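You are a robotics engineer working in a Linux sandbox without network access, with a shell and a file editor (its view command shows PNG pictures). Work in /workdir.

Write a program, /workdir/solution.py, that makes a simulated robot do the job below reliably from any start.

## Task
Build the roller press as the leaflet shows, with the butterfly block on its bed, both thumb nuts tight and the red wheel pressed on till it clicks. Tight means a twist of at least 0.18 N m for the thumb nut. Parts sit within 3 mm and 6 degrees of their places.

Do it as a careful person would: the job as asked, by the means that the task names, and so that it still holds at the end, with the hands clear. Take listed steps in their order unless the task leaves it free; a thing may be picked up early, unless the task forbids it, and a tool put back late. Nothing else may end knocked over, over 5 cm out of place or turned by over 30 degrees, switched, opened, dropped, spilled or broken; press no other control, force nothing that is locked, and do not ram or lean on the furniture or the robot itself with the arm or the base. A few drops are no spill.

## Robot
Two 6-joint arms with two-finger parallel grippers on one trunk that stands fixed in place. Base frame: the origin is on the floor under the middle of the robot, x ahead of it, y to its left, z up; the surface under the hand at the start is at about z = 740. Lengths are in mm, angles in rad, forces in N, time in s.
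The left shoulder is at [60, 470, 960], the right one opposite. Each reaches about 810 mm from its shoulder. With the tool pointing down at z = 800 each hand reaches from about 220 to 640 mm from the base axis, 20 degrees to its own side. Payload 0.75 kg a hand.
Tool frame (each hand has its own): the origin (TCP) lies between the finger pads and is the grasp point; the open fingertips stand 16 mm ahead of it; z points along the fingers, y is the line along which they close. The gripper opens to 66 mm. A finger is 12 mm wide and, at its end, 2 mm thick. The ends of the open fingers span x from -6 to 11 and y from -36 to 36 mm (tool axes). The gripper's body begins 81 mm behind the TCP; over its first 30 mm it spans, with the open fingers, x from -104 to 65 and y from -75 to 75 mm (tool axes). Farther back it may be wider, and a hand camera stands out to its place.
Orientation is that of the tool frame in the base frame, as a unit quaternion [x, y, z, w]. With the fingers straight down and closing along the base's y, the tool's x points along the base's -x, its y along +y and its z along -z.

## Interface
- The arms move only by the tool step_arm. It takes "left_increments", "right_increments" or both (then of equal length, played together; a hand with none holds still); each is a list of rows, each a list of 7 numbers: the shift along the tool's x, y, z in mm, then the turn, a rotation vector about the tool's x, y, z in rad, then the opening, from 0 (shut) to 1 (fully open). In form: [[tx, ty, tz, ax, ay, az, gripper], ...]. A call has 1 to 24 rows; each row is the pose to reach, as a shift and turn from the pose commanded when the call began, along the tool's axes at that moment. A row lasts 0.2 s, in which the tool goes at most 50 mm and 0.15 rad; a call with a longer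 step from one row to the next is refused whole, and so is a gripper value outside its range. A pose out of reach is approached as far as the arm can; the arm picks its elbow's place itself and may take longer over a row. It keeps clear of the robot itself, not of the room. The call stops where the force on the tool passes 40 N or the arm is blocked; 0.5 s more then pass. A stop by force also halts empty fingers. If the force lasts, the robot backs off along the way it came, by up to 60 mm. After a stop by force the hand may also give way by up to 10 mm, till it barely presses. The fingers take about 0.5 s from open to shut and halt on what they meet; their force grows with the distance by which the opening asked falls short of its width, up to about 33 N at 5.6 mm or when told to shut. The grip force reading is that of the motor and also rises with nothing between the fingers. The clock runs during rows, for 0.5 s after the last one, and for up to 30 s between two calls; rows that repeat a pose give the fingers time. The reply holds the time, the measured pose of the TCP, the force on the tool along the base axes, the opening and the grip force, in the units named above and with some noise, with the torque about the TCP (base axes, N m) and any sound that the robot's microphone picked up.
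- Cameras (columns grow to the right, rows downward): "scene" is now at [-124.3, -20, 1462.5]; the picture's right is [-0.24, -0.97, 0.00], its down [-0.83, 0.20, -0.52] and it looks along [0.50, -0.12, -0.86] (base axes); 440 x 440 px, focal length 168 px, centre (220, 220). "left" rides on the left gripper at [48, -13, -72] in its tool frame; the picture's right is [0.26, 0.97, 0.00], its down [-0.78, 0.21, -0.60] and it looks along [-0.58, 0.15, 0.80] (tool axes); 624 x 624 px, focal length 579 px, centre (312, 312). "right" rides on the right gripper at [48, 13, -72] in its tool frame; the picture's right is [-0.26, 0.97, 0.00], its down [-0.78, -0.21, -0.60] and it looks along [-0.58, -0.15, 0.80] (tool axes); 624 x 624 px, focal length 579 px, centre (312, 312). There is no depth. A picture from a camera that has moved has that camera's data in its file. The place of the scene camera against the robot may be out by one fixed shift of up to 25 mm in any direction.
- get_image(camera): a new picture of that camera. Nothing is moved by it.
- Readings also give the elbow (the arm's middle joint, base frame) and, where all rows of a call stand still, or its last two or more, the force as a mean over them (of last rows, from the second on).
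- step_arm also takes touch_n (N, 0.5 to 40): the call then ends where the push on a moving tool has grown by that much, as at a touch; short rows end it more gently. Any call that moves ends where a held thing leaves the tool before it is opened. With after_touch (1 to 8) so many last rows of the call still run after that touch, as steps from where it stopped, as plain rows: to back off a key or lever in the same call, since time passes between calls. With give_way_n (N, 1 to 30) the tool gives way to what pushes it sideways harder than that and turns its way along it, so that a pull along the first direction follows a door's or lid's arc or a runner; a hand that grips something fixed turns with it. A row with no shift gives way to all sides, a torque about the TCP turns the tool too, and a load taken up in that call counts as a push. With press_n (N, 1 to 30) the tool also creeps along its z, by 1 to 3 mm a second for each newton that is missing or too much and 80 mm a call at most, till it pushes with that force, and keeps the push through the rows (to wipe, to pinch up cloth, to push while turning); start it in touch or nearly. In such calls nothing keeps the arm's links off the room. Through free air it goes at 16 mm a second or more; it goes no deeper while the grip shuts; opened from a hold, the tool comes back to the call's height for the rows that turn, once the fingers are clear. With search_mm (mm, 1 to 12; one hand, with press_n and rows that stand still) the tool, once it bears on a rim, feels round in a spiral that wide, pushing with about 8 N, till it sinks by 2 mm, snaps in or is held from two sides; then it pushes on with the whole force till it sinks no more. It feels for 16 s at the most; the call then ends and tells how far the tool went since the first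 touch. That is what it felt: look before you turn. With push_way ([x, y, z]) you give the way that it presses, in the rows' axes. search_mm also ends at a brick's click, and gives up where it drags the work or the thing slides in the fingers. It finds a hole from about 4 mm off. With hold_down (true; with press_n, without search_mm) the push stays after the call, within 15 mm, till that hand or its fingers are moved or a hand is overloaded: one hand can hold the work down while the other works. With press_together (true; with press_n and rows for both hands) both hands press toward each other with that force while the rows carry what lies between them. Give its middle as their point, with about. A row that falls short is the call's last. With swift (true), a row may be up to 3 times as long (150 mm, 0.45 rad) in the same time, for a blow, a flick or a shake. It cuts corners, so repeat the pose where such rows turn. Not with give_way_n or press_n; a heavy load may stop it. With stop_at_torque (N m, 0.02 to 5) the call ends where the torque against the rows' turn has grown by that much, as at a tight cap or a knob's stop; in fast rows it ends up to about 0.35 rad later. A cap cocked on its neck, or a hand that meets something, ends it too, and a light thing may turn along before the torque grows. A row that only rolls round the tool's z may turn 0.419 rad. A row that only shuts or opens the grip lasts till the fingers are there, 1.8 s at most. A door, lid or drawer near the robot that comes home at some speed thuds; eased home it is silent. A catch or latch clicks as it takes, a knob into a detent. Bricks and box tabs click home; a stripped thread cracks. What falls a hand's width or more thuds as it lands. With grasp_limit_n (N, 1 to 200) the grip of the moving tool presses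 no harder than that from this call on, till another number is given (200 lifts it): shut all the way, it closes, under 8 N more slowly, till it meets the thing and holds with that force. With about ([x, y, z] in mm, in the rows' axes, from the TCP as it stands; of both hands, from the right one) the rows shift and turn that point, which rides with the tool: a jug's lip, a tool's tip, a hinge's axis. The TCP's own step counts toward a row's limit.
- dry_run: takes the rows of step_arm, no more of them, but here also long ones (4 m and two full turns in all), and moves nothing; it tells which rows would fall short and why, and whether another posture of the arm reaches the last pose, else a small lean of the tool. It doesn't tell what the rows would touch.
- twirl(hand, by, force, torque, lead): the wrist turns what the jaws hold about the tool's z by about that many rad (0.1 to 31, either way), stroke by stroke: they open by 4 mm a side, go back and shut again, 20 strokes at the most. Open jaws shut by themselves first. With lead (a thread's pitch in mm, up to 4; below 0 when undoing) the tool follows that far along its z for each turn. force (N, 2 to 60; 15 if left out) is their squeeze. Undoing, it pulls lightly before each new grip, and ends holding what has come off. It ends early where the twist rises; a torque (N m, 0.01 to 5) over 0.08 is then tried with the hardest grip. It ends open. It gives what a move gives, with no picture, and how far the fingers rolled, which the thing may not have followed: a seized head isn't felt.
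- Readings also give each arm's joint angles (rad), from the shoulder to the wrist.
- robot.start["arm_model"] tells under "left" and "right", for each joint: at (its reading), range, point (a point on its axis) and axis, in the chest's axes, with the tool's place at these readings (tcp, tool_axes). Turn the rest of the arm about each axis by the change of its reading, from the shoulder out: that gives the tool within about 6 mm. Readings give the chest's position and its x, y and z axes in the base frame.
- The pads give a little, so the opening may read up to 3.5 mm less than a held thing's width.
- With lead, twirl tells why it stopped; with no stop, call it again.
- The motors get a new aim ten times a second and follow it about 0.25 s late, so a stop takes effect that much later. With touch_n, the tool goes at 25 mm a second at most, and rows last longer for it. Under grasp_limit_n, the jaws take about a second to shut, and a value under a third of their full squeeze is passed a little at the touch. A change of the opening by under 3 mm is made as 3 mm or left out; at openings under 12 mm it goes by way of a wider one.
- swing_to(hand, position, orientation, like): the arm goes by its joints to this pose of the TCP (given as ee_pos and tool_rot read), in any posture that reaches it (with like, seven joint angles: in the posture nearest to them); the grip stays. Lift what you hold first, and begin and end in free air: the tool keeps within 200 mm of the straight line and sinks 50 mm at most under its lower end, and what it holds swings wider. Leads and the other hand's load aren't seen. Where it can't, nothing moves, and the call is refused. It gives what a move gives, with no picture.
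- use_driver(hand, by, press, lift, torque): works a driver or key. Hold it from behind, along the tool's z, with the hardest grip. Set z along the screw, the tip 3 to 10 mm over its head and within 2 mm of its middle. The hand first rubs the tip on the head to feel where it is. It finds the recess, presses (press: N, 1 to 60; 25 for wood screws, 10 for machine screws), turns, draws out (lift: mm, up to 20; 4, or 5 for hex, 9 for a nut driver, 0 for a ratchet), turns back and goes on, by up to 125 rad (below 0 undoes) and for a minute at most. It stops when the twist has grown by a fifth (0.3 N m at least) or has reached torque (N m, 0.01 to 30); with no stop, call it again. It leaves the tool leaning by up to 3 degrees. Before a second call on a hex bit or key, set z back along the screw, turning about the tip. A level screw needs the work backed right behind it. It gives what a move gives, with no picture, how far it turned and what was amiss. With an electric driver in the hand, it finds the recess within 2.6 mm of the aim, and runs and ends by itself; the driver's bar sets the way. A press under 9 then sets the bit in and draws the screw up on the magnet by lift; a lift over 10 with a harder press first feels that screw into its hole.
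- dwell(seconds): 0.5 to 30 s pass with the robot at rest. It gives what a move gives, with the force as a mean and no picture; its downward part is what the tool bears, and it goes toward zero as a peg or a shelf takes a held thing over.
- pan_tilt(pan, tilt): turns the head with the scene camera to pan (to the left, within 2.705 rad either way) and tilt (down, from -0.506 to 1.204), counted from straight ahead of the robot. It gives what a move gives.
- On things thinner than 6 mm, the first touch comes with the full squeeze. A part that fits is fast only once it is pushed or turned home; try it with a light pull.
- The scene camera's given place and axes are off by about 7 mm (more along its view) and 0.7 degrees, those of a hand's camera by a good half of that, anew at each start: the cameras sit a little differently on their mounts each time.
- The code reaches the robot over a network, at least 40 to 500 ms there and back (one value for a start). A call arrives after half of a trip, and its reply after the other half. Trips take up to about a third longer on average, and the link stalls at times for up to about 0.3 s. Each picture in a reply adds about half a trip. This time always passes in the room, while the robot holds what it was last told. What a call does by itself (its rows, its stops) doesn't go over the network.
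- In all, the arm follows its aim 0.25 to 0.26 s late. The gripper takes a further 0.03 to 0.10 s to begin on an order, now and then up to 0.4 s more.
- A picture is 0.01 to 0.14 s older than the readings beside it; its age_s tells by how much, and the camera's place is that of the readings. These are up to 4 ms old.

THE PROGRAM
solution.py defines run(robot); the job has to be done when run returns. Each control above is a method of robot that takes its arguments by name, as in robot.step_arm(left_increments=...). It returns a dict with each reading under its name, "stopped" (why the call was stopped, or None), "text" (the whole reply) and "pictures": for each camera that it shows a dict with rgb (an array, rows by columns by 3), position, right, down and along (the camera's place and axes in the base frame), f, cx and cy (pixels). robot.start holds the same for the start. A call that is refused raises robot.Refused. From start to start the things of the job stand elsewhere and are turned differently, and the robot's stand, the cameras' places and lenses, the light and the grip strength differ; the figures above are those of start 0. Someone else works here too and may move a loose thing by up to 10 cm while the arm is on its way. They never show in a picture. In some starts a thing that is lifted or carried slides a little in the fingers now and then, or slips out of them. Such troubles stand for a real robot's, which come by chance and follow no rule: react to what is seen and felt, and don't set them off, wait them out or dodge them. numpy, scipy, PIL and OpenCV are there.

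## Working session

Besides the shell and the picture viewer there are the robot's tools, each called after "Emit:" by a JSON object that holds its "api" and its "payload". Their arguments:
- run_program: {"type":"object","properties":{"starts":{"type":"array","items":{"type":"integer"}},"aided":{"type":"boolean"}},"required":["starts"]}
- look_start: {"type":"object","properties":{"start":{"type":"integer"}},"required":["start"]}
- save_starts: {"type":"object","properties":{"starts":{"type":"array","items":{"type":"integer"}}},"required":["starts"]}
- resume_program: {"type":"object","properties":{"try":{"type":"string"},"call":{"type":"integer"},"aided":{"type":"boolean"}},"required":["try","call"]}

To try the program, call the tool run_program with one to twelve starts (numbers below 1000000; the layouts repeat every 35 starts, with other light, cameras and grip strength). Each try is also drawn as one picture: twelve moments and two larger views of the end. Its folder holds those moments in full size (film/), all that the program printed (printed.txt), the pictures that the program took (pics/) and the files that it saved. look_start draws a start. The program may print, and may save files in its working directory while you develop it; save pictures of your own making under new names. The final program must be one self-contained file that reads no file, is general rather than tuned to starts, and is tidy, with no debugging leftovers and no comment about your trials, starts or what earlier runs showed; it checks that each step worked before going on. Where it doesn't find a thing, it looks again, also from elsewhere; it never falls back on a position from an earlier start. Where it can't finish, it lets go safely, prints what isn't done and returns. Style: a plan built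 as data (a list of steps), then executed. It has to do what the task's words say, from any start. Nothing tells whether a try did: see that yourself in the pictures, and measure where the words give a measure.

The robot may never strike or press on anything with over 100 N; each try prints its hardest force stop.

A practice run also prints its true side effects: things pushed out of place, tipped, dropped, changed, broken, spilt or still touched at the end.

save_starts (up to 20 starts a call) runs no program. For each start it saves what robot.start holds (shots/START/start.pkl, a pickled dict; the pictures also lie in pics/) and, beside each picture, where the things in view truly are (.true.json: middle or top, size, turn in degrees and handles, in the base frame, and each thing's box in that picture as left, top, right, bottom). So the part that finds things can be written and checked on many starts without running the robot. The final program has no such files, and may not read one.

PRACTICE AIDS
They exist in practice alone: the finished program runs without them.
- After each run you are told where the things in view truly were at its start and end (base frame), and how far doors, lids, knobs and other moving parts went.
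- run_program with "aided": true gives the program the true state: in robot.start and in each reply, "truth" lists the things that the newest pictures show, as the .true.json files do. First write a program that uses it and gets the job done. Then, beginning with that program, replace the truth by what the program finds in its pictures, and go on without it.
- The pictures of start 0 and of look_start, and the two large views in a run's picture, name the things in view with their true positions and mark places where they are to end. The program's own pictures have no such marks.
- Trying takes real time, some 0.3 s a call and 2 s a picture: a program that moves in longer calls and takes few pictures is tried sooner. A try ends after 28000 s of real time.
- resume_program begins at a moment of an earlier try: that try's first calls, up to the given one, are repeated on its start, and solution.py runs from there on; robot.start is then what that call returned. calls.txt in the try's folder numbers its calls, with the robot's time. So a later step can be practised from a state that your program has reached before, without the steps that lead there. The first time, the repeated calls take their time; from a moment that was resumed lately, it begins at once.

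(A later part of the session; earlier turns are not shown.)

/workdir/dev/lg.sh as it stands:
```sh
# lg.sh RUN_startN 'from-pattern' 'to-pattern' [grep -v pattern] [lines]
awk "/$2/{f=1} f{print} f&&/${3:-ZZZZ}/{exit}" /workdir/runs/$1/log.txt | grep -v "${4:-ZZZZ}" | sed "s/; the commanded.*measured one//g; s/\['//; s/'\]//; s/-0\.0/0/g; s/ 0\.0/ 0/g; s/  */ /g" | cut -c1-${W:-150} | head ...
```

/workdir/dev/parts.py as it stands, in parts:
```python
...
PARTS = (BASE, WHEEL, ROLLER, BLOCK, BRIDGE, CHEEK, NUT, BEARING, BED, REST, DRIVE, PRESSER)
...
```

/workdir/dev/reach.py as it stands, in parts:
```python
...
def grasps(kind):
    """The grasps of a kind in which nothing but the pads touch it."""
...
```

```bash
cd /workdir/dev; cat job.py main.py x_spy.py x_try.py x_dev.py flow.py fakeworld.py sum.py
```

```text
from hands import *

PITCH = 1.25
TIGHT = 0.3


class Job(Hands):
    """Builds the press."""

    def __init__(self, robot):
        super().__init__(robot)
        self.steps, self.base, self.site, self.eyes = leaflet_steps(), None, None, []

    def site_base(self):
        """Brings the base to where both arms reach all over it."""
        for _ in range(3):
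            self.recount()
            self.base = self.find(BASE)
            self.base.lay_flat()
            if self.site is None:
                self.site = choose_site(self.world, self.steps)
            if not unlike(BASE.shape, self.site, self.base.pose(), 22, 12):
                break
            self.drag_base()
        self.base.credit = 2

    def drag_base(self):
        base, site, lane = self.base, self.site, self.world.middle()[1] + 16
        here = base.pose()
        turn = (yaw_of(site) - yaw_of(here) + 180) % 360 - 180
        marks = [(*here[:2, 3], 0), (here[0, 3], lane, 0), (site[0, 3] + 25, lane, turn), (*site[:2, 3], turn)]
        marks = np.array(marks if unlike(BASE.shape, site, here, 40, 25) else marks[::3])
        run = np.r_[0, np.cumsum(np.linalg.norm(np.diff(marks, axis=0) * (1, 1, 1.5), axis=1))]
        marks = np.array([np.interp(np.linspace(0, run[-1], int(run[-1] / 14) + 2), run, column) for column in marks.T]).T
        stops = np.array([pose((x, y, here[2, 3]), rot("z", yaw_of(here) + a)) for x, y, a in marks])
        berth = Berth(BASE, here, UP, 0, Room(obstacles(self.world, base)), 6)
        choices = []
        for arm in self.body.arms:
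            q = arm.joints(stops[:, None] @ inv(here) @ berth.tools)
            goes = np.cumprod((strain(q) < 5) & (abs(np.diff(q, axis=0, prepend=q[:1])).max(2) < 0.6), axis=0)
            costs = berth.strains(arm) + [grasp.cost for grasp, _ in berth.options] + 20 * (1 - goes.mean(0))
            costs += [berth.tightness(k) if cost < np.inf else 0 for k, cost in enumerate(costs)]
            choices.append((costs.min(), arm, costs.argmin(), goes[:, costs.argmin()].sum()))
        cost, arm, k, count = min(choices, key=lambda choice: choice[0])
        if cost == np.inf:
            raise Trouble("no way to grip the base")
        self.take(arm, base, berth, k)
        self.haul(arm, base, stops[1:count])
        self.release_base(arm)

    def release_base(self, arm):
        base = self.base
        self.release(arm, base.opening)
        base.unsettle((6, 6, 0), (0, 0, 6))
        base.lay_flat()
        for eye in (arm, self.body.other(arm)):
            self.face(eye, base.middle(), [(base.shape, base.pose())], slopes=(40, 50, 60), distances=(300, 360))
            self.watch(eye, base)

    def host(self, step):
        return self.base if step.host is None else step.host.thing

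    def frame(self, step):
        """The base's pose as the part that guides a step has it."""
        return self.base.pose() if step.host is None else step.host.thing.pose() @ inv(step.host.place)

    def target(self, step, out=0.0):
        """The pose of a step's part, so many mm before its place."""
        return self.frame(step) @ shifted(step.place, step.way * out)

    def inward(self, step):
        return -self.frame(step)[:3, :3] @ step.way

    def offset(self, step):
        """How far a step's part is from its place: along its way and across it in mm, and in degrees."""
        T, goal = step.thing.pose(), self.target(step)
        at = (inv(goal) @ T)[:3, 3]
        return at @ step.way, np.linalg.norm(np.cross(at, step.way)), turn_between(step.kind.shape, goal, T)

    def measure(self, step):
        """Looks at a step's part and its guide with the cameras that are turned on them; gives the part's fits."""
        return [self.watch(eye, *dict.fromkeys([self.base, self.host(step)]), step.thing) for eye in self.eyes]

    def remeasure(self, step):
        """Measures anew after a touch, which may have shifted things."""
        self.base.unsettle((0.4, 0.4, 0), (0, 0, 0.2))
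        if step.host is not None:
            step.host.thing.unsettle(0.7, 0.5)
        step.thing.unsettle(0.7, 0.7)
        return self.measure(step)

    def bring(self, step, out, **options):
        thing = step.thing
        self.body.line(thing.carrier, self.target(step, out) @ inv(thing.place.value), 4, **options)

    def fit(self, step):
        """Carries out a step of the leaflet, or goes on with it."""
        if step.thing in self.world.things and step.thing.carrier is self.base:
            self.regrip(step)
        else:
            self.fetch(step)
            self.insert(step)
        getattr(self, step.ending)(step)
        self.check(step)

    def fetch(self, step):
        """Brings a part to the start of its way in, by way of a spot on the table if one grip will not do."""
        self.recount()
        if step.thing not in self.world.things:
            step.thing = None
            self.find(step.kind)
        for _ in range(4):
            things = [step.thing] if step.thing else self.loose(step.kind)
            place = place_berth(step, self.frame(step), Room(obstacles(self.world, step.thing)))
            carry = next_carry(self.world, things, place)
            if carry is None:
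                break
            step.thing = carry.thing
            self.carry(carry)
            if carry.place is place:
                return
            self.set_down(carry)
        raise Trouble(f"no way to grip the {step.kind.name}")

    def regrip(self, step):
        """Takes hold again of a part that is on its guide, but not home."""
        thing = step.thing
        berth = Berth(step.kind, thing.pose(), -self.inward(step), 0, Room(obstacles(self.world, thing)), 7)
        carry = Carry(thing, berth, berth, self.body.arms)
        if carry.cost == np.inf:
            raise Trouble(f"no way to grip the {step.kind.name}")
        self.take(carry.arm, thing, berth, carry.taking)
        thing.turn(inv(berth.twin(carry.taking)))
        self.attend(step)

    def attend(self, step):
        """Turns both cameras on a part in the hand and its guide."""
        arm, poses = step.thing.carrier, [self.target(step, out) for out in (step.travel + 4, step.short)]
        seen = self.observe(arm, step.thing, self.host(step), poses)
        self.eyes = [self.body.other(arm)] * seen + [arm]
        step.thing.way_out = -self.inward(step)
        self.measure(step)

    def insert(self, step):
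        """Lines a part up over its guide and feels it in."""
        self.attend(step)
        for _ in range(6):
            for out in (7, 5, 3.5):
                self.bring(step, step.travel + out)
                self.measure(step)
                along, across, turn = self.offset(step)
                if across < 2 and turn < 0.8 and along < step.travel + 9:
                    break
            if self.enter(step):
                return
            self.body.relax(step.thing.carrier)
            self.bring(step, step.travel + HOVER, free=False)
            self.remeasure(step)
        raise Trouble(f"the {step.kind.name} does not go in")

    def enter(self, step):
        """Pushes a part lightly into its guide's mouth, and rubs it about there if it does not go in."""
        arm, foot, way = step.thing.carrier, step.thing.place.value[:3, 3], self.inward(step)
        mouth = self.target(step, step.travel - 0.5 if step.force else step.short)
        self.body.advance(arm, foot, mouth[:3, 3], way, step.force)
        for _ in range(2 if step.force else 0):
            if self.entered(step):
                return True
            self.body.jiggle(arm, foot, way, step.force)
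        return self.entered(step)

    def entered(self, step):
        self.remeasure(step)
        along, across, _ = self.offset(step)
        depth = step.travel - along
        return depth > min(2.5, step.travel / 3) and across < 3.5 or step.ending != "seat" and depth > 0 and across < 0.8

    def seat(self, step):
        """Lowers a part along its guide till it sits, and lets go."""
        thing, way = step.thing, self.inward(step)
        arm, foot = thing.carrier, thing.place.value[:3, 3]
        self.bring(step, step.short, free=False, press=None if step.short else (foot, 4 * way))
        for _ in range(2 if step.force else 0):
            if self.offset(step)[0] > step.short + 3:
                self.body.jiggle(arm, foot, way, 6, reach=4)
        self.let_go(step)
        thing.place.value = shifted(thing.place.value, -step.way * min(self.offset(step)[0], step.short + 3))

    def let_go(self, step):
        thing = step.thing
        thing.credit = 2
        self.release(thing.carrier, thing.opening, self.base)

    def screw(self, step):
        """Runs a nut down its rod and tightens it."""
        nut, arm = step.thing, step.thing.carrier
        self.body.relax(arm)
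        nut.credit = 2
        nut.hand_to(self.base)
        for by in (6, 12, 12, 12, 12, 12):
            before = arm.tool()
            text = self.body.twirl(arm, by, PITCH, TIGHT)
            nut.place.value = shifted(nut.place.value, -step.way * min(by / (2 * np.pi) * PITCH, max(self.offset(step)[0], 0)))
            nut.unsettle(1, 1)
            self.remeasure(step)
            if "twist" in text and self.offset(step)[0] < 1.5:
                break
        self.release(arm, arm.opening)

    def press_on(self, step):
        """Pushes the wheel on till it clicks, while the other hand holds the press down."""
        wheel, way = step.thing, self.inward(step)
        arm, hub = wheel.carrier, wheel.place.value[:3, 3]
        other, clicks = self.body.other(arm), self.body.clicks
        self.bear_on(other, apply(self.base.pose(), BRACE))
        self.body.press(other, TIP[:3, 3], -20 * np.array(UP))
        for force in range(8, 37, 4):
            self.body.press(arm, hub, force * way)
            if self.body.clicks > clicks:
                break
        self.body.relax(arm)
        self.let_up(other)
        self.attend(step)
        self.remeasure(step)
        self.let_go(step)

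    def check(self, step):
        """Makes sure by sight that a part sits in its place."""
        thing = step.thing
        thing.unsettle(1, 1)
        fits = [fit for fit in self.remeasure(step) if fit and fit.share > 0.25]
        if fits and max(fit.quality for fit in fits) < 0.3:
            self.world.forget(thing)
            raise Trouble(f"the {step.kind.name} is not in its place")
        along, across, turn = self.offset(step)
        if abs(along) > 2 + step.short / 4 or across > 2.4 or turn > 4:
            if step.ending == "seat" or across > 2.4:
                thing.hand_to(None)
            raise Trouble(f"the {step.kind.name} does not sit right")

    def recover(self):
        """Brings the hands into a state from which any step can begin."""
        for arm in self.body.arms:
            self.body.relax(arm)
            for thing in self.held(arm):
                if thing is self.base:
                    self.release_base(arm)
                elif arm.width < thing.width - 6:
                    self.world.forget(thing)
            if not self.held(arm) and arm.opening < OPEN:
                self.release(arm, min(arm.width + 7, OPEN))
        for arm in self.body.arms:
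            self.draw_back(arm)

    def persist(self, action, tries=8):
        """Does something, if need be several times over. False if it does not come off."""
        for attempt in range(tries):
            try:
                if attempt:
                    self.recover()
                action()
                return True
            except (Trouble, self.robot.Refused) as trouble:
                print(f"Trying again: {trouble}")
        return False

    def stand_clear(self):
        """Puts down whatever is in a hand, and takes the arms away."""
        for arm in self.body.arms:
            for thing in self.held(arm):
                carry = relay(self.world, thing, Hold(thing))[1]
                if carry is None:
                    raise Trouble(f"no spot for the {thing.kind.name}")
                self.carry(carry)
                self.set_down(carry)
        if not all([self.park(arm) for arm in self.body.arms]):
            raise Trouble("no clear path away from the press")


BRACE = (-20, 0, 118)
from job import *


def run(robot):
    job = Job(robot)
    plan = [("find the base", job.get_bearings), ("find the parts", job.survey), ("bring the base within reach", job.site_base)]
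    plan += [(f"fit the {step.kind.name}", functools.partial(job.fit, step)) for step in job.steps]
    while plan and job.persist(plan[0][1]):
        plan.pop(0)
    job.persist(job.recover, 2)
    job.persist(job.stand_clear, 3)
    print("Not done: " + "; ".join(name for name, _ in plan) if plan else "The press is built.")
def f1(v): return ' '.join(f'{x:.1f}' for x in np.ravel(v))
def cur():
    return getattr(JOB, 'step', None)
def rel(t):
    st = cur()
    if st is not None and st.thing is t and np.linalg.norm((JOB.target(st) - t.pose())[:3, 3]) < 110: return 'off ' + f1(six(inv(JOB.target(st)) @ t.pose()))
    return f1(six(t.pose()))
def _watch(self, eye, *things):
    picture = self.look(eye); fits = []
    for t in things:
        fits.append(self.world.match(picture, t))
    overlay(self.world, picture, f'o{SPY.n:04d}', list(things))
    say('  see', eye.name[0], ' | '.join(f'{t.kind.name[:5]} ' + (f'e{f.edges*100:.0f} p{f.paint*100:.0f} s{f.share*100:.0f} u{f.surprise:.0f}' if f else 'none') for t, f in zip(things, fits)), rel(things[-1]))
    if SPY.truth:
        with open('truth.txt', 'a') as f: print(SPY.n, [(t['name'], t['centre'], t.get('yaw'), t.get('tilt')) for t in SPY.truth], file=f)
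    return fits[-1]
Hands.watch = _watch
spy_on(World, 'review', after=lambda w, r, p: overlay(w, p, f'o{SPY.n:04d}'))
def _exam(w, f, p, t):
    if sys._getframe(2).f_code.co_name != 'review':
        overlay(w, p, f'o{SPY.n:04d}', [t]); say('  exam', t.kind.name, f'e{f.edges*100:.0f} p{f.paint*100:.0f} s{f.share*100:.0f} u{f.surprise:.0f}' if f else 'none', rel(t))
spy_on(World, 'examine', after=_exam)
spy_on(World, 'forget', before=lambda w, t: say('FORGET', t.kind.name, f1(t.middle())))
spy_on(World, 'fit_slid', after=lambda w, r, p, t, f: r and say('  SLID', f'{f.quality:.2f}->{r.quality:.2f}'))
spy_on(World, 'fit_shoved', after=lambda w, r, p, t, f: r and t.credit > 1 and say('  SHOVED', t.kind.name, f'{f.quality:.2f}->{r.quality:.2f}'))
spy_on(Hands, 'take', before=lambda s, a, t, b, k: say('take', a.name, t.kind.name, 'lean', b.options[k][0].lean, 'w', b.options[k][0].width, f1(six(t.pose()))), after=lambda s, r, a, t, b, k: say('  took', a.width, f1(six(t.place.value @ b.options[k][0].T))))
def state(a): return f'{[rel(t) for t in JOB.held(a)]} F {f1(a.force)} w {a.width}'
spy_on(Hands, 'release', before=lambda s, a, *r: say('release', state(a)))
spy_on(Body, 'advance', after=lambda b, r, a, p, t, *x, **k: say('   adv', state(a) if JOB.held(a) else f1(t - apply(a.tool(), p))))
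spy_on(Body, 'jiggle', after=lambda b, r, a, *x, **k: say('   jig', state(a)))
spy_on(Body, 'press', after=lambda b, r, a, p, f: np.any(f) and say('   press', a.name, f1(f), state(a), f1(six(a.tool()))))
spy_on(Body, 'twirl', before=lambda b, a, *x: say('   pre-twirl', f1(six(inv(JOB.target(cur())) @ a.tool())), f1(a.q)), after=lambda b, r, a, *x: say('   twirled', f1(six(inv(JOB.target(cur())) @ a.tool())), f1(a.q), a.width))
spy_on(Job, 'bring', after=lambda s, r, st, out, **k: say(f'   bring {out}', state(st.thing.carrier)))
spy_on(Job, 'attend', after=lambda s, r, st: say('  attend eyes', len(s.eyes), 'q', f1(st.thing.carrier.q)))
spy_on(Job, 'entered', after=lambda s, r, st: say('  ENTERED' if r else '  not in', st.kind.name))
def _fit(s, st): s.step = st; say('STEP', s.steps.index(st), st.kind.name)
spy_on(Job, 'fit', before=_fit, after=lambda s, r, st: (say('DONE', st.kind.name, rel(st.thing)), checkpoint(st.kind.name)))
spy_on(Job, 'site_base', after=lambda s, r: (say('SITED', f1(six(s.base.pose())), 'for', f1(six(s.site))), checkpoint('sited')))
spy_on(Scout, 'survey', after=lambda s, r: say('SURVEY', [(k.name, len(s.loose(k, .4))) for k in (*PARTS, BOARD) if len(s.loose(k, .4)) != k.count]))
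def _sent(b, r, aims, **k):
    with open('motors.txt', 'a') as f:
        for a in aims: print(SPY.n, int(a.name == 'left'), *a.q, *a.aim, *a.way, *b.reply[a.name + '_ft_force'], *b.reply[a.name + '_torque'], a.width, file=f)
spy_on(Body, 'send', after=_sent)
def _trouble(self, *a): say('TROUBLE', *a); Exception.__init__(self, *a)
Trouble.__init__ = _trouble
START = int((re.findall(r'start(\d+)', os.getcwd()) or [0])[-1])
GROUPS = [[5, 6, 7, 8, 9], [0, 1, 12, 13, 14], [0, 1, 2, 3, 4, 15], [5, 6, 7, 0, 1, 9, 10, 11]]
def run(robot):
    global BRACE
    S = begin(robot, Job)
    group = GROUPS[START % 4]
    if 15 in group and 12 not in group: BRACE = (-47, 19, 108)
    done = []
    try:
        if S.persist(S.get_bearings, 2) and S.persist(S.survey, 2) and S.persist(S.site_base, 3):
            for k in group:
                st = S.steps[k]
                if st.host is not None and st.host not in done: continue
                if S.persist(lambda: S.fit(st), 2): done.append(st)
                else: say('GIVE UP'); S.persist(S.recover, 1); S.persist(S.stand_clear, 2)
                if SPY.clock > 1000: break
        S.persist(S.recover, 1); S.persist(S.stand_clear, 2)
    except Exception: say(traceback.format_exc()); print(traceback.format_exc()[-300:])
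    print('done', [S.steps.index(st) for st in done], 'of', group)
import os, re, sys, time, pickle, io, base64, zlib, traceback
from PIL import Image
np.set_printoptions(precision=2, suppress=True, linewidth=200)
cv2.setNumThreads(1)
G_ = globals()
def _names():
    out = {}
    for k, v in list(G_.items()):
        if isinstance(v, (Kind, Solid)) or (isinstance(v, type) and v.__module__ == Kind.__module__): out[id(v)] = k
        if isinstance(v, Kind): out[id(v.shape)] = k + '.shape'
    return out
def dumps(obj, robot):
    N = _names(); N[id(robot)] = 'ROBOT'; f = io.BytesIO(); p = pickle.Pickler(f)
    p.persistent_id = lambda o: N.get(id(o))
    class P(pickle.Pickler):
        def persistent_id(self, o): return N.get(id(o))
    P(f).dump(obj); return f.getvalue()
def loads(b, robot):
    class U(pickle.Unpickler):
        def persistent_load(self, k): return robot if k == 'ROBOT' else eval(k, G_)
    return U(io.BytesIO(b)).load()
class Spy:
    """Counts calls and logs them."""
    def __init__(self, robot, n=0):
        self.r, self.n, self.start, self.Refused, self.truth, self.clock = robot, n, robot.start, robot.Refused, robot.start.get('truth'), 0
        self.f, self.seen = open('log.txt', 'w'), set()
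    def log(self, *a): print(f'[{self.n} {self.clock:.0f}]', *a, file=self.f, flush=True)
    def __getattr__(self, name):
        def call(**k):
            self.n += 1
            r = getattr(self.r, name)(**k)
            self.clock = r.get('clock', self.clock)
            if name == 'get_image': self.truth = r.get('truth')
            odd = [l for l in r['text'].split('\n') if l.strip() and not l.startswith(('left_', 'right_', 'chest', 'head', 'clock')) and 'joints allow' not in l]
            if name != 'get_image' and (r.get('stopped') or [l for l in odd if re.sub(r'[-\d.]+', '', l) not in self.seen or re.search('click|thud|crack|reach|left the', l)] or name == 'twirl'):
                self.log(name, {a: b for a, b in k.items() if name == 'twirl'}, 'STOP:' + str(r['stopped']) if r.get('stopped') else '', '|'.join(odd))
                self.seen |= {re.sub(r'[-\d.]+', '', l) for l in odd}
            return r
        return call
def overlay(w, pic, name, things=None):
    im = cv2.resize(pic.rgb, None, fx=1.5, fy=1.5, interpolation=cv2.INTER_CUBIC)
    for t in things or [t for t in w.real() if t.kind is not BOARD]:
        u = pic.edge_lines(t.shape, inv(pic.pose()) @ t.pose(), w.blockers(pic, t), 400)[0]
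        for p in (u + .5) * 1.5 - .5: cv2.circle(im, tuple((p * 16).astype(int)), 12, (255, 0, 255), -1, cv2.LINE_AA, 4)
    Image.fromarray(im if pic.eye.name == 'scene' else im[::-1, ::-1]).save(name + '.jpg', quality=88)
def say(*a): SPY.log(*a)
def ypr(T): return Rotation.from_matrix(T[:3, :3]).as_euler('xyz', True)
def six(T): return np.r_[T[:3, 3], ypr(T)].round(1)
def spy_on(cls, name, after=None, before=None):
    f = getattr(cls, name)
    def g(self, *a, **k):
        if before: before(self, *a, **k)
        r = f(self, *a, **k)
        if after: after(self, r, *a, **k)
        return r
    setattr(cls, name, g)
def begin(robot, make):
    global SPY, JOB
    if 'STATE' in G_:
        SPY = Spy(robot, STATE_N); JOB = loads(open(STATE, 'rb').read(), SPY)
    else:
        SPY = Spy(robot); JOB = make(SPY)
    return JOB
def checkpoint(tag):
    open(f'cp_{SPY.n}.pkl', 'wb').write(dumps(JOB, SPY)); say('CHECKPOINT', tag, f'cpu {time.process_time():.0f}')
"""Flow test with a perfect kinematic robot and no vision:  python3 flow.py layouts..."""
from fakeworld import *
from job import *
import job as J, hands as H, traceback
class F: quality=.8;share=.8;good=True;surprise=0
World.match=World.examine=lambda s,p,t:F
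Scout.look=lambda s,e:None
Arm.pressing=lambda s,q,p,f:q+s.lead(q,s.way)
Arm.learn=lambda *a:None
Body.regain=lambda *a:None
Body.jiggle=lambda *a,**k:None
Body.twirl=lambda s,a,*r:(setattr(a,'opening',33),setattr(a,'width',33),'twist')[2]
Job.entered=lambda s,st:True
ck=Job.check
Job.check=lambda s,st:st.kind is WHEEL or ck(s,st)
Arm.lag=lambda s:np.zeros(6)
LOG=[]
def send(self,aims):
    for a,rows in aims.items():
        P=chain(np.array([a.aim,*rows]))[-1]
        d=np.array([untwist(inv(x)@y) for x,y in zip(P,P[1:])])
        assert np.linalg.norm(d[:,:3],axis=1).max()<50 and np.linalg.norm(d[:,3:],axis=1).max()<.15,'row too long'
        S.clock+=.2*len(rows)+.8*(1+len(rows)//24)
        a.aim=rows[-1];q=a.aim
        for _ in range(3): q=a.aim-a.lead(q,a.way)
        a.q=q
        if a.opening==0 and a.width>0 and not S.held(a):
            a.width=getattr(a,'want',0);a.want=0
        elif a.opening>0: a.width=a.opening
        f=traceback.extract_stack()
        names=[x.name for x in f]
        if 'travel' not in names and not S.held(a) and 'bear_on' not in names and 'take' not in names and 'grip' not in names and 'relax' not in names and 'press' not in names:
            g=S.room(a).gap(movers(a,a.q,[]),2)
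            if g<.5: LOG.append(f'!{names[-4]}{g:.1f}')
Body.send=send
tk=Hands.take
def take(s,a,t,b,k):
    a.want=b.options[k][0].width;LOG.append(f'{a.name[0]}{b.options[k][0].lean}');tk(s,a,t,b,k)
Hands.take=take
at=Job.attend
def attend(s,st):
    at(s,st);LOG.append(f'q{st.thing.carrier.q[2]:.2f}'+('' if len(s.eyes)>1 else '-BLIND'))
Job.attend=attend
for i in map(int,sys.argv[1:]):
    t0=time.time();B,W=world_of(i)
    class R:
        start=B.robot.start
        class Refused(Exception): pass
    S=Job(R);S.body,S.world,S.belief,S.clock=B,W,B.belief,0
    S.lenses={a:Picture(R.start['pictures'][a.name],a,[]) for a in B.arms}
    W.of(BASE)[0].place.value[2,3]=742
    for a in B.arms: B.follow(a,[parked(a)])
    W.stands=[apply(t.pose(),t.shape.corners) for t in W.real() if t.kind in (CHEEK,REST,DRIVE,ROLLER,WHEEL,BED,BRIDGE)]
    LOG.clear();ok=S.persist(S.site_base,2)
    for st in S.steps:
        LOG.append('|'+st.kind.name[:2])
        if not S.loose(st.kind):
            t=Thing(st.kind,S.belief,st.place,spread(1,1));t.carrier=S.base;t.credit=2;W.things.append(t);st.thing=t;LOG.append('?');continue
        if not (ok:=ok and S.persist(lambda:S.fit(st),2)): break
    S.persist(S.stand_clear,1)
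    print(i,ok,' '.join(LOG),f'{S.clock:.0f}s cpu{time.time()-t0:.0f}',flush=True)
from dv import *
from layout import *
from truth import *
def world_of(i):
    B=fake(pickle.load(open(f'/workdir/shots/{i}/start.pkl','rb')));W=World(B.belief,B.arms);o=origin(i)
    T=truth(i)
    def add(k,P): t=Thing(k,B.belief,P,spread(1,1));t.credit=1;W.things.append(t)
    ch=[t for t in T if t['name']=='slotted cheek'][0];yl=ch['yaw']
    for t in T:
        k=kind_of(t['name'])
        if k is None or k is WHEEL: continue
        R=rot('z',yl if k in(DRIVE,ROLLER) else t['yaw'])
        if t['tilt']>60 and k is PRESSER: R=rot('z',t['yaw'])@rot('x',90)
        P=pose(t['centre']-R@k.shape.middle,R)
        if k.rocks: P[2,3]=max(P[2,3],740)+(3 if 4<t['tilt']<60 else 0)
        add(k,P)
    top=W.of(ROLLER)[0].pose()
    add(WHEEL,top@pose((124,-5,10)))
    add(BOARD,top@pose((40,55,-21),rot('z',90)));add(BOARD,pose((o[0],o[1]-280,740)));add(LEAFLET,pose((o[0]+190,o[1]+30,740)))
    return B,W
"""sum.py RUN [starts]: one token per event"""
import sys,glob,re
for f in sorted(glob.glob(f'/workdir/runs/{sys.argv[1]}_start*/log.txt'),key=lambda f:int(re.findall(r'start(\d+)',f)[0])):
    n=re.findall(r'start(\d+)',f)[0]
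    if sys.argv[2:] and n not in sys.argv[2:]: continue
    o=[]
    for l in open(f):
        m=re.match(r'\[(\d+) (\d+)\] *(.*)',l)
        if not m: o.append('EXC' if l.startswith(('Type','Value','Index','Attr','Key','Name','numpy')) else '');continue
        c,t,x=m.groups();w=x.split()
        if w[0]=='STEP': o.append(f'\n  {c}:{w[2][:5]}{w[1]}' if len(sys.argv)>2 else f'|{w[2][:3]}{w[1]} ')
        elif w[0]=='take': o.append(w[1][0])
        elif w[0]=='adv' and 'off' in x: o.append('a')
        elif w[0]=='jig': o.append('j')
        elif w[0]=='stroke': o.append('s')
        elif w[0]=='ENTERED': o.append('+')
        elif w[0]=='SLID': o.append('S')
        elif w[0]=='SHOVED': o.append('^'+w[1][:2])
        elif w[0]=='FORGET': o.append('F')
        elif w[0]=='TROUBLE': o.append(f'!{c}')
        elif w[0]=='DONE': v=[float(a) for a in w[-6:]];o.append('(%.1f %.1f %.1f)'%tuple(v[:3]) if max(map(abs,v[:3]))>1.2 else '')
        elif w[0]=='SITED': o.append(f'@{t}')
        elif w[0]=='SURVEY': o.append(x[7:] if len(x)>10 else '')
    print(n,''.join(o),f'T{t}')
```

```bash
cd /workdir/dev; sed -n 120,160p parts.py; cat mk.py off.py dv.py build.py; cat ../start0/pics/000_scene.true.json 2>/dev/null | head -50
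```

```text
ON_SIDES = (UPRIGHT, rot("y", 90), rot("x", 90), rot("x", 180))
BOARD = Kind("board", 2, Shape([box(-150, 150, -125, 125, 0, 6)], ["grey"], step=5), ("grey", 130), askew=20)
LEAFLET = Kind("leaflet", 1, Shape([prism([(0, 0), (1, 0), (126, 269), (125, 269)], 1, -210, 210)], ["paper"], step=8),
               ("paper", 170), same_turned=False, askew=30)
BASE = Kind("base", 1, base_shape(), ("green", 80, 0, 0, 20), pinches(1, 13.5, (0, 63.2, 15), (0, -63.2, 15)),
            same_turned=False)
CHEEK = Kind("cheek", 2, cheek_shape(), ("green", 35), pinches(1, 56, (0, 0, 84)) + pinches(0, 14, (0, 18, 84), cost=1.5),
             (UPRIGHT, rot("y", 90)))
BEARING = Kind("bearing", 2, slider_shape(20, "gold", False), ("gold", 16),
               slider_pinches(8, 14), ON_SIDES, rocks=True)
DRIVE = Kind("drive roller", 1, roller_shape(96, "steel"), ("steel", 25, 0, 0, 0), pinches(1, 30, (2, 0, -3)),
             same_turned=False)
REST = Kind("bed rest", 2, rest_shape(), ("white", 30), pinches(1, 12, (0, 0, 47)) + pinches(1, 12, (24, 0, 50), cost=0.7)
            + pinches(0, 40, (0, 0, 16), (0, 0, 20), cost=3), (UPRIGHT, rot("x", 90)))
BED = Kind("bed", 1, bed_shape(), ("dark", 45), pinches(0, 56, (0, 0, 6.5)) + pinches(0, 56, (0, -35, 6.5), (0, 35, 6.5), cost=0.5)
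           + pinches(0, 56, (0, -67, 6.5), cost=3), same_turned=False, rocks=True)
BLOCK = Kind("butterfly block", 1, block_shape(), ("teal", 14, 0, 0, 13), pinches(0, 42, (0, 0, 10)) + pinches(1, 36, (0, 0, 10)),
             same_turned=False, rocks=True)
ROLLER = Kind("top roller", 1, roller_shape(60, "blue"), ("blue", 25), pinches(1, 30, (0, 0, -3)))
PRESSER = Kind("pressure block", 2, slider_shape(26, "black", True), ("black", 17),
               slider_pinches(20, 14), ON_SIDES, rocks=True)
BRIDGE = Kind("bridge", 1, bridge_shape(), ("green", 45), pinches(1, 50, (0, 0, 7)) + pinches(1, 50, (25, 0, 7), cost=1))
NUT = Kind("thumb nut", 2, nut_shape(), ("gold", 13), pinches(1, 25, (0, 0, 9.5)) + pinches(1, 25, (0, 0, 12), cost=1.5), same_turned=False, rocks=True)
WHEEL = Kind("wheel", 1, wheel_shape(), ("red", 24), pinches(1, 49, (0, 0, -3)), (UPRIGHT, rot("y", 90), rot("y", -90)),
             same_turned=False)
PARTS = (BASE, WHEEL, ROLLER, BLOCK, BRIDGE, CHEEK, NUT, BEARING, BED, REST, DRIVE, PRESSER)


class Step:
    """A step of the leaflet: a part, its place on the base, and how it gets there.

    The part comes in against the direction way, guided by the part of the earlier step host (else by the base)
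    over the last travel mm. It has found the guide once it is in by bite mm, and is let go short mm before its place."""

    def __init__(self, kind, at, travel, host=None, short=0.0, way=UP, bite=2.2, ending="seat"):
        self.kind, self.place, self.travel, self.short, self.way = kind, pose(at), travel, short, np.array(way, float)
        self.host, self.bite, self.ending, self.thing, self.fast = host, bite, ending, None, False


import sys
from build import build
mods='geo belief arm body shape parts sight world reach layout scout'.split()+[m for m in ('hands','job') if __import__('os').path.exists(f'/workdir/dev/{m}.py')]
head='import os\nos.environ["OPENBLAS_NUM_THREADS"]="1"\n'
extra=''
if len(sys.argv)>3:
    import glob
    extra=f"\nSTATE='{glob.glob(f'/workdir/runs/{sys.argv[2]}*/cp_{sys.argv[3]}.pkl')[0]}';STATE_N={sys.argv[3]}\n"
build(mods+['x_dev','x_spy',sys.argv[1]],extra=extra,head=head)
"""Offline: exec the current dev build and load a checkpoint:  exec(open('off.py').read()); S=load('018',125)"""
import glob,os,sys
os.environ["OPENBLAS_NUM_THREADS"]="1"
import build as _b
_b.build('geo belief arm body shape parts sight world reach layout scout hands job x_dev'.split(),out='/tmp/off_sol.py')
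exec(compile(open('/tmp/off_sol.py').read(),'/tmp/off_sol.py','exec'))
def load(run,n,robot=None): return loads(open(glob.glob(f'/workdir/runs/{run}*/cp_{n}.pkl')[0],'rb').read(),robot)
import os;os.environ["OPENBLAS_NUM_THREADS"]="1"
import sys,pickle,glob,time,json
sys.path.insert(0,'/workdir/dev')
from world import *
from body import *
from PIL import Image
cv2.setNumThreads(1)
np.set_printoptions(precision=2,suppress=True,linewidth=190)
def draw(pic,items,scale=2,crop=None,gamma=1):
    im=cv2.resize((255*(pic.rgb/255.)**gamma).astype(np.uint8),None,fx=scale,fy=scale,interpolation=cv2.INTER_CUBIC)
    for sh,T in items:
        u=pic.edge_lines(sh,T,[(s,t,.15) for s,t in items if t is not T],2000)[0]
        for p in (u+.5)*scale-.5: cv2.circle(im,tuple((p*16).astype(int)),7*scale,(255,0,255),-1,cv2.LINE_AA,4)
    if crop is not None:
        sh,T=items[0];u=pic.pixels(apply(T,sh.corners));a=np.maximum(u.min(0)-crop,0)*scale;b=(u.max(0)+crop)*scale
        im=im[int(a[1]):int(b[1]),int(a[0]):int(b[0])]
    return im if pic.eye.name=='scene' else im[::-1,::-1]
def tile(ims,out='/tmp/a.png',cols=3,size=624,labels=None):
    W=np.zeros(((len(ims)+cols-1)//cols*size,cols*size,3),np.uint8)
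    for i,m in enumerate(ims):
        if m.size==0: continue
        s=size/max(m.shape[:2]);m=cv2.resize(np.ascontiguousarray(m),None,fx=s,fy=s,interpolation=cv2.INTER_AREA if s<1 else cv2.INTER_CUBIC)[:size,:size]
        if labels: cv2.putText(m,str(labels[i]),(3,14),0,.5,(255,255,0),1,cv2.LINE_AA)
        W[i//cols*size:i//cols*size+m.shape[0],i%cols*size:i%cols*size+m.shape[1]]=m
    Image.fromarray(W).save(out)
def fake(start):
    class R: pass
    R.start=start;return Body(R)
NAMES={'press base':BASE,'slotted cheek':CHEEK,'brass bearing':BEARING,'drive roller':DRIVE,'bed rest':REST,'press bed':BED,'butterfly printing block':BLOCK,'top roller':ROLLER,'pressure block':PRESSER,'press bridge':BRIDGE,'thumb nut':NUT,'wheel':WHEEL}
def kind_of(name):
    for k,v in NAMES.items():
        if k in name: return v
def merge_truth(lists):
    out=[]
    for L in lists:
        for t in L or []:
            if kind_of(t['name']) and not any(o['name']==t['name'] and np.linalg.norm(np.subtract(o['centre'],t['centre']))<3 for o in out): out.append(t)
    return out
import sys,re
def build(mods,out='/workdir/solution.py',extra='',head=''):
    imports=[];body=[]
    for m in mods:
        t=open(f'/workdir/dev/{m}.py').read();keep=[]
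        for l in t.split('\n'):
            if re.match(r'from \w+ import \*',l): continue
            if re.match(r'(import|from) [\w.]+',l):
                if l not in imports: imports.append(l)
            else: keep.append(l)
        body.append('\n'.join(keep).strip('\n'))
    src=head+'\n'.join(imports)+'\n\n\n'+'\n\n\n'.join(body)+'\n'+extra
    open(out,'w').write(src);compile(src,out,'exec')
if __name__=='__main__': build(sys.argv[1:])
```

View /workdir/start0/pics/000_scene.png

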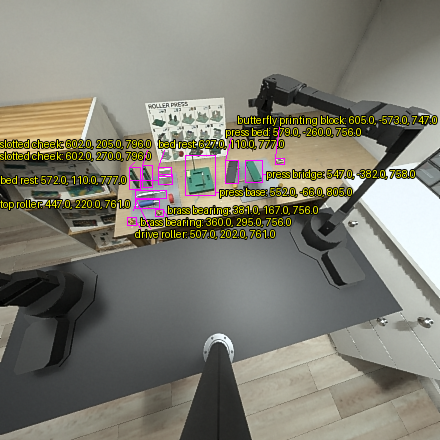

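```bash
cd /workdir/dev; sed -i 's/pinches(1, 13.5, (0, 63.2, 15), (0, -63.2, 15))/pinches(1, 13.5, (0, 63.2, 15.5), (0, -63.2, 15.5))/' parts.py
cat > /tmp/t.py <<'E'
from dv import *
from reach import *
for k in PARTS:
    g=grasps(k)
    print(k.name,len(g),sorted({(round(x.width),round(np.degrees(np.arccos(-x.T[2,2])))) for x in g}))
E
python3 - < /tmp/t.py; W=170 sh lg.sh 026_start1 'STEP 13' 'XXXX' 'see' 60
```

```text
base 14 [(14, 0), (14, 10), (14, 20)]
wheel 30 [(49, 0), (49, 10), (49, 20), (49, 30), (49, 40), (49, 50), (49, 60), (49, 70)]
top roller 30 [(30, 0), (30, 10), (30, 20), (30, 30), (30, 40), (30, 50), (30, 60), (30, 70)]
butterfly block 60 [(36, 0), (36, 10), (36, 20), (36, 30), (36, 40), (36, 50), (36, 60), (36, 70), (42, 0), (42, 10), (42, 20), (42, 30), (42, 40), (42, 50), (42, 60), (42, 70)]
bridge 55 [(50, 0), (50, 10), (50, 20), (50, 30), (50, 40), (50, 50), (50, 60), (50, 70)]
cheek 60 [(14, 0), (14, 10), (14, 20), (14, 30), (14, 40), (14, 50), (14, 60), (14, 70), (56, 0), (56, 10), (56, 20), (56, 30), (56, 40), (56, 50), (56, 60), (56, 70)]
thumb nut 4 [(25, 0)]
bearing 232 [(21, 0), (21, 10), (21, 20), (21, 30), (21, 40), (21, 50), (21, 60), (21, 70), (21, 80), (21, 90), (21, 100), (21, 110), (21, 120), (21, 130), (21, 140), (26, 0), (26, 10), (26, 20), (26, 30), (26, 40), (26, 50), (26, 60), (26, 70), (26, 80), (26, 90), (26, 100), (26, 110), (26, 120), (26, 130), (26, 140)]
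bed 105 [(56, 0), (56, 10), (56, 20), (56, 30), (56, 40), (56, 50), (56, 60), (56, 70)]
bed rest 68 [(12, 0), (12, 10), (12, 20), (12, 30), (12, 40), (12, 50), (12, 60), (12, 70), (40, 60), (40, 70)]
drive roller 26 [(30, 0), (30, 10), (30, 20), (30, 30), (30, 40), (30, 50), (30, 60), (30, 70)]
pressure block 232 [(21, 0), (21, 10), (21, 20), (21, 30), (21, 40), (21, 50), (21, 60), (21, 70), (21, 80), (21, 90), (21, 100), (21, 110), (21, 120), (21, 130), (21, 140), (26, 0), (26, 10), (26, 20), (26, 30), (26, 40), (26, 50), (26, 60), (26, 70), (26, 80), (26, 90), (26, 100), (26, 110), (26, 120), (26, 130), (26, 140)]
[222 405] STEP 13 thumb nut
[222 405] take right thumb nut lean 0 w 25 314.9 -316.7 746.5 0.7 -0.9 -40.1
[225 411] exam thumb nut e63 p82 s100 u12 315.0 -316.8 746.4 0.2 -0.9 -40.1
[230 418] took 25.0 -0.1 0 -0.1 0 0 0
[243 446] attend eyes 2 q 1.1 0.7 1.0 0 1.4 1.1
[244 449] bring 17 off 0.1 -0.7 16.1 -0.1 -0.2 0.2 F 1.1 0.3 2.4 w 25.0
[247 452] adv off 0.5 0.5 8.7 0 -0.1 0.2 F -0.6 -2.8 5.2 w 24.7
[249 452] not in thumb nut
[250 458] jig off 0.1 0.9 7.1 -0.9 0.6 0.4 F 1.7 1.6 8.5 w 24.2
[252 458] SLID 0.49->0.60
[252 458] ENTERED thumb nut
[253 461] pre-twirl 0.1 -0.5 25.5 -179.6 -0.6 90.5 1.1 0.7 1.0 0 1.4 1.1
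[254 523] twirl {'hand': 'right', 'by': 6, 'lead': 1.25, 'torque': 0.3} fingers rolled: 5.55|strokes: 7
[255 524] twirled 0.5 1.4 32.3 -179.2 0.9 2.1 1.1 0.7 1.0 0 1.4 2.7 58.3
[257 524] pre-twirl 0.3 1.4 32.4 -179.2 1.0 2.1 1.1 0.7 1.0 0 1.4 2.7
[258 555] twirl {'hand': 'right', 'by': 12, 'lead': 1.25, 'torque': 0.3} STOP:the arm has no room for the strokes fingers rolled: 0.611|strokes: 3|stopped: the arm has no
[259 556] twirled 0.8 0.1 35.6 -179.6 0.8 -10.4 1.1 0.7 1.0 0 1.4 2.9 24.2
[261 556] pre-twirl -0.2 -0.4 36.2 -179.6 0.8 -10.5 1.1 0.7 1.0 0 1.4 2.9
[262 558] twirl {'hand': 'right', 'by': 12, 'lead': 1.25, 'torque': 0.3} STOP:the grip shut on nothing fingers rolled: 0|strokes: 0|stopped: the grip shut on nothing
[263 559] twirled 0.3 1.3 37.6 -179.7 1.0 -10.3 1.1 0.7 1.0 0 1.5 2.9 0
[265 559] pre-twirl 0.8 1.6 37.2 -179.7 1.0 -10.2 1.1 0.7 1.0 0 1.5 2.9
[266 562] twirl {'hand': 'right', 'by': 12, 'lead': 1.25, 'torque': 0.3} STOP:the jaws are shut, and hold nothing fingers rolled: 0|strokes: 0|stopped: the jaws are shut,
[267 563] twirled 2.0 2.1 37.7 -179.7 0.7 -10.2 1.1 0.7 1.0 0 1.4 2.9 0
[269 563] pre-twirl 1.9 2.3 37.5 -179.7 0.7 -10.2 1.1 0.7 1.0 0 1.4 2.9
[270 566] twirl {'hand': 'right', 'by': 12, 'lead': 1.25, 'torque': 0.3} STOP:the jaws are shut, and hold nothing fingers rolled: 0|strokes: 0|stopped: the jaws are shut,
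[271 566] twirled 2.1 4.1 37.8 -179.7 0.7 -10.0 1.1 0.7 1.0 0 1.4 2.9 0
[273 566] pre-twirl 2.2 3.8 37.7 -179.7 0.6 -10.1 1.1 0.7 1.0 0 1.4 2.9
[274 569] twirl {'hand': 'right', 'by': 12, 'lead': 1.25, 'torque': 0.3} STOP:the jaws are shut, and hold nothing fingers rolled: 0|strokes: 0|stopped: the jaws are shut,
[275 570] twirled 3.0 4.8 38.1 -179.6 0.6 -10.1 1.1 0.7 1.0 0 1.4 2.9 0
[277 570] release [] F 2.4 4.0 -1.3 w 0
[283 576] TROUBLE the thumb nut does not sit right
[285 579] STEP 13 thumb nut
[285 579] take left thumb nut lean 0 w 25 295.3 14.0 866.9 0.1 0.4 87.3
[288 589] exam thumb nut e58 p94 s100 u6 off 0.1 -0.1 6.8 0 0.1 0.6
[293 596] took 24.7 0.1 0 -0.7 0 0.2 0
[297 601] attend eyes 2 q -1.1 0.6 1.2 0 1.3 -2.6
[298 603] pre-twirl -0.4 -0.3 25.7 -179.4 -0.1 -179.6 -1.1 0.6 1.2 0 1.3 -2.6
[299 630] twirl {'hand': 'left', 'by': 6, 'lead': 1.25, 'torque': 0.3} fingers rolled: 6.004|strokes: 4
[300 631] twirled 3.0 -0.2 19.2 179.7 -0.5 -46.0 -1.1 0.6 1.2 0 1.3 1.3 38.6
[302 631] pre-twirl 1.8 0.3 19.2 179.6 -0.4 -45.9 -1.1 0.6 1.2 0 1.3 1.3
[303 682] twirl {'hand': 'left', 'by': 12, 'lead': 1.25, 'torque': 0.3} STOP:the arm has no room for the strokes fingers rolled: 5.864|strokes: 6|stopped: the arm has no 
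[304 682] twirled 1.0 2.2 17.3 -179.3 -1.0 -96.3 -1.1 0.6 1.2 0 1.3 2.2 25.0
[306 682] pre-twirl 1.2 2.8 17.0 -179.3 -1.0 -96.3 -1.1 0.6 1.2 0 1.3 2.2
[307 729] twirl {'hand': 'left', 'by': 12, 'lead': 1.25, 'torque': 0.3} STOP:the arm has no room for the strokes fingers rolled: 3.368|strokes: 6|stopped: the arm has no 
[308 730] twirled 1.6 1.5 17.5 -178.7 -0.5 -120.8 -1.1 0.6 1.2 0 1.3 2.6 24.5
[310 730] pre-twirl 1.5 1.4 17.3 -178.7 -0.5 -121.0 -1.1 0.6 1.2 0 1.3 2.6
[311 790] twirl {'hand': 'left', 'by': 12, 'lead': 1.25, 'torque': 0.3} fingers rolled: 4.835|strokes: 7
[312 790] twirled 1.2 0.7 16.3 -179.1 -0.9 -118.0 -1.1 0.6 1.2 0 1.3 2.6 38.6
[314 790] pre-twirl 1.0 0.7 16.0 -179.1 -0.9 -118.1 -1.1 0.6 1.2 0 1.3 2.6
[315 814] twirl {'hand': 'left', 'by': 12, 'lead': 1.25, 'torque': 0.3} STOP:the grip shut on nothing fingers rolled: 0|strokes: 0|stopped: the grip shut on nothing
[316 815] twirled 3.9 4.9 11.2 178.6 0.2 61.8 -1.1 0.6 1.3 0 1.3 -0.6 22.1
[318 815] pre-twirl 3.9 7.2 10.8 178.6 0.1 62.5 -1.1 0.6 1.3 0 1.3 -0.6
[319 844] twirl {'hand': 'left', 'by': 12, 'lead': 1.25, 'torque': 0.3} STOP:the grip shut on nothing fingers rolled: 1.414|strokes: 2|stopped: the grip shut on nothing
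[320 844] twirled 27.1 -10.9 10.5 -179.5 -1.8 -55.5 -1.1 0.6 1.3 0 1.2 1.5 0
[322 844] release [] F -1.4 2.9 -0.2 w 0
[328 850] FORGET thumb nut 297.5 15.6 867.7
[328 850] TROUBLE the thumb nut is not in its place
[328 850] GIVE UP
[333 864] STEP 14 thumb nut
[363 917] take right thumb nut lean 0 w 25 307.8 -444.0 754.9 1.5 -5.1 -10.2
```

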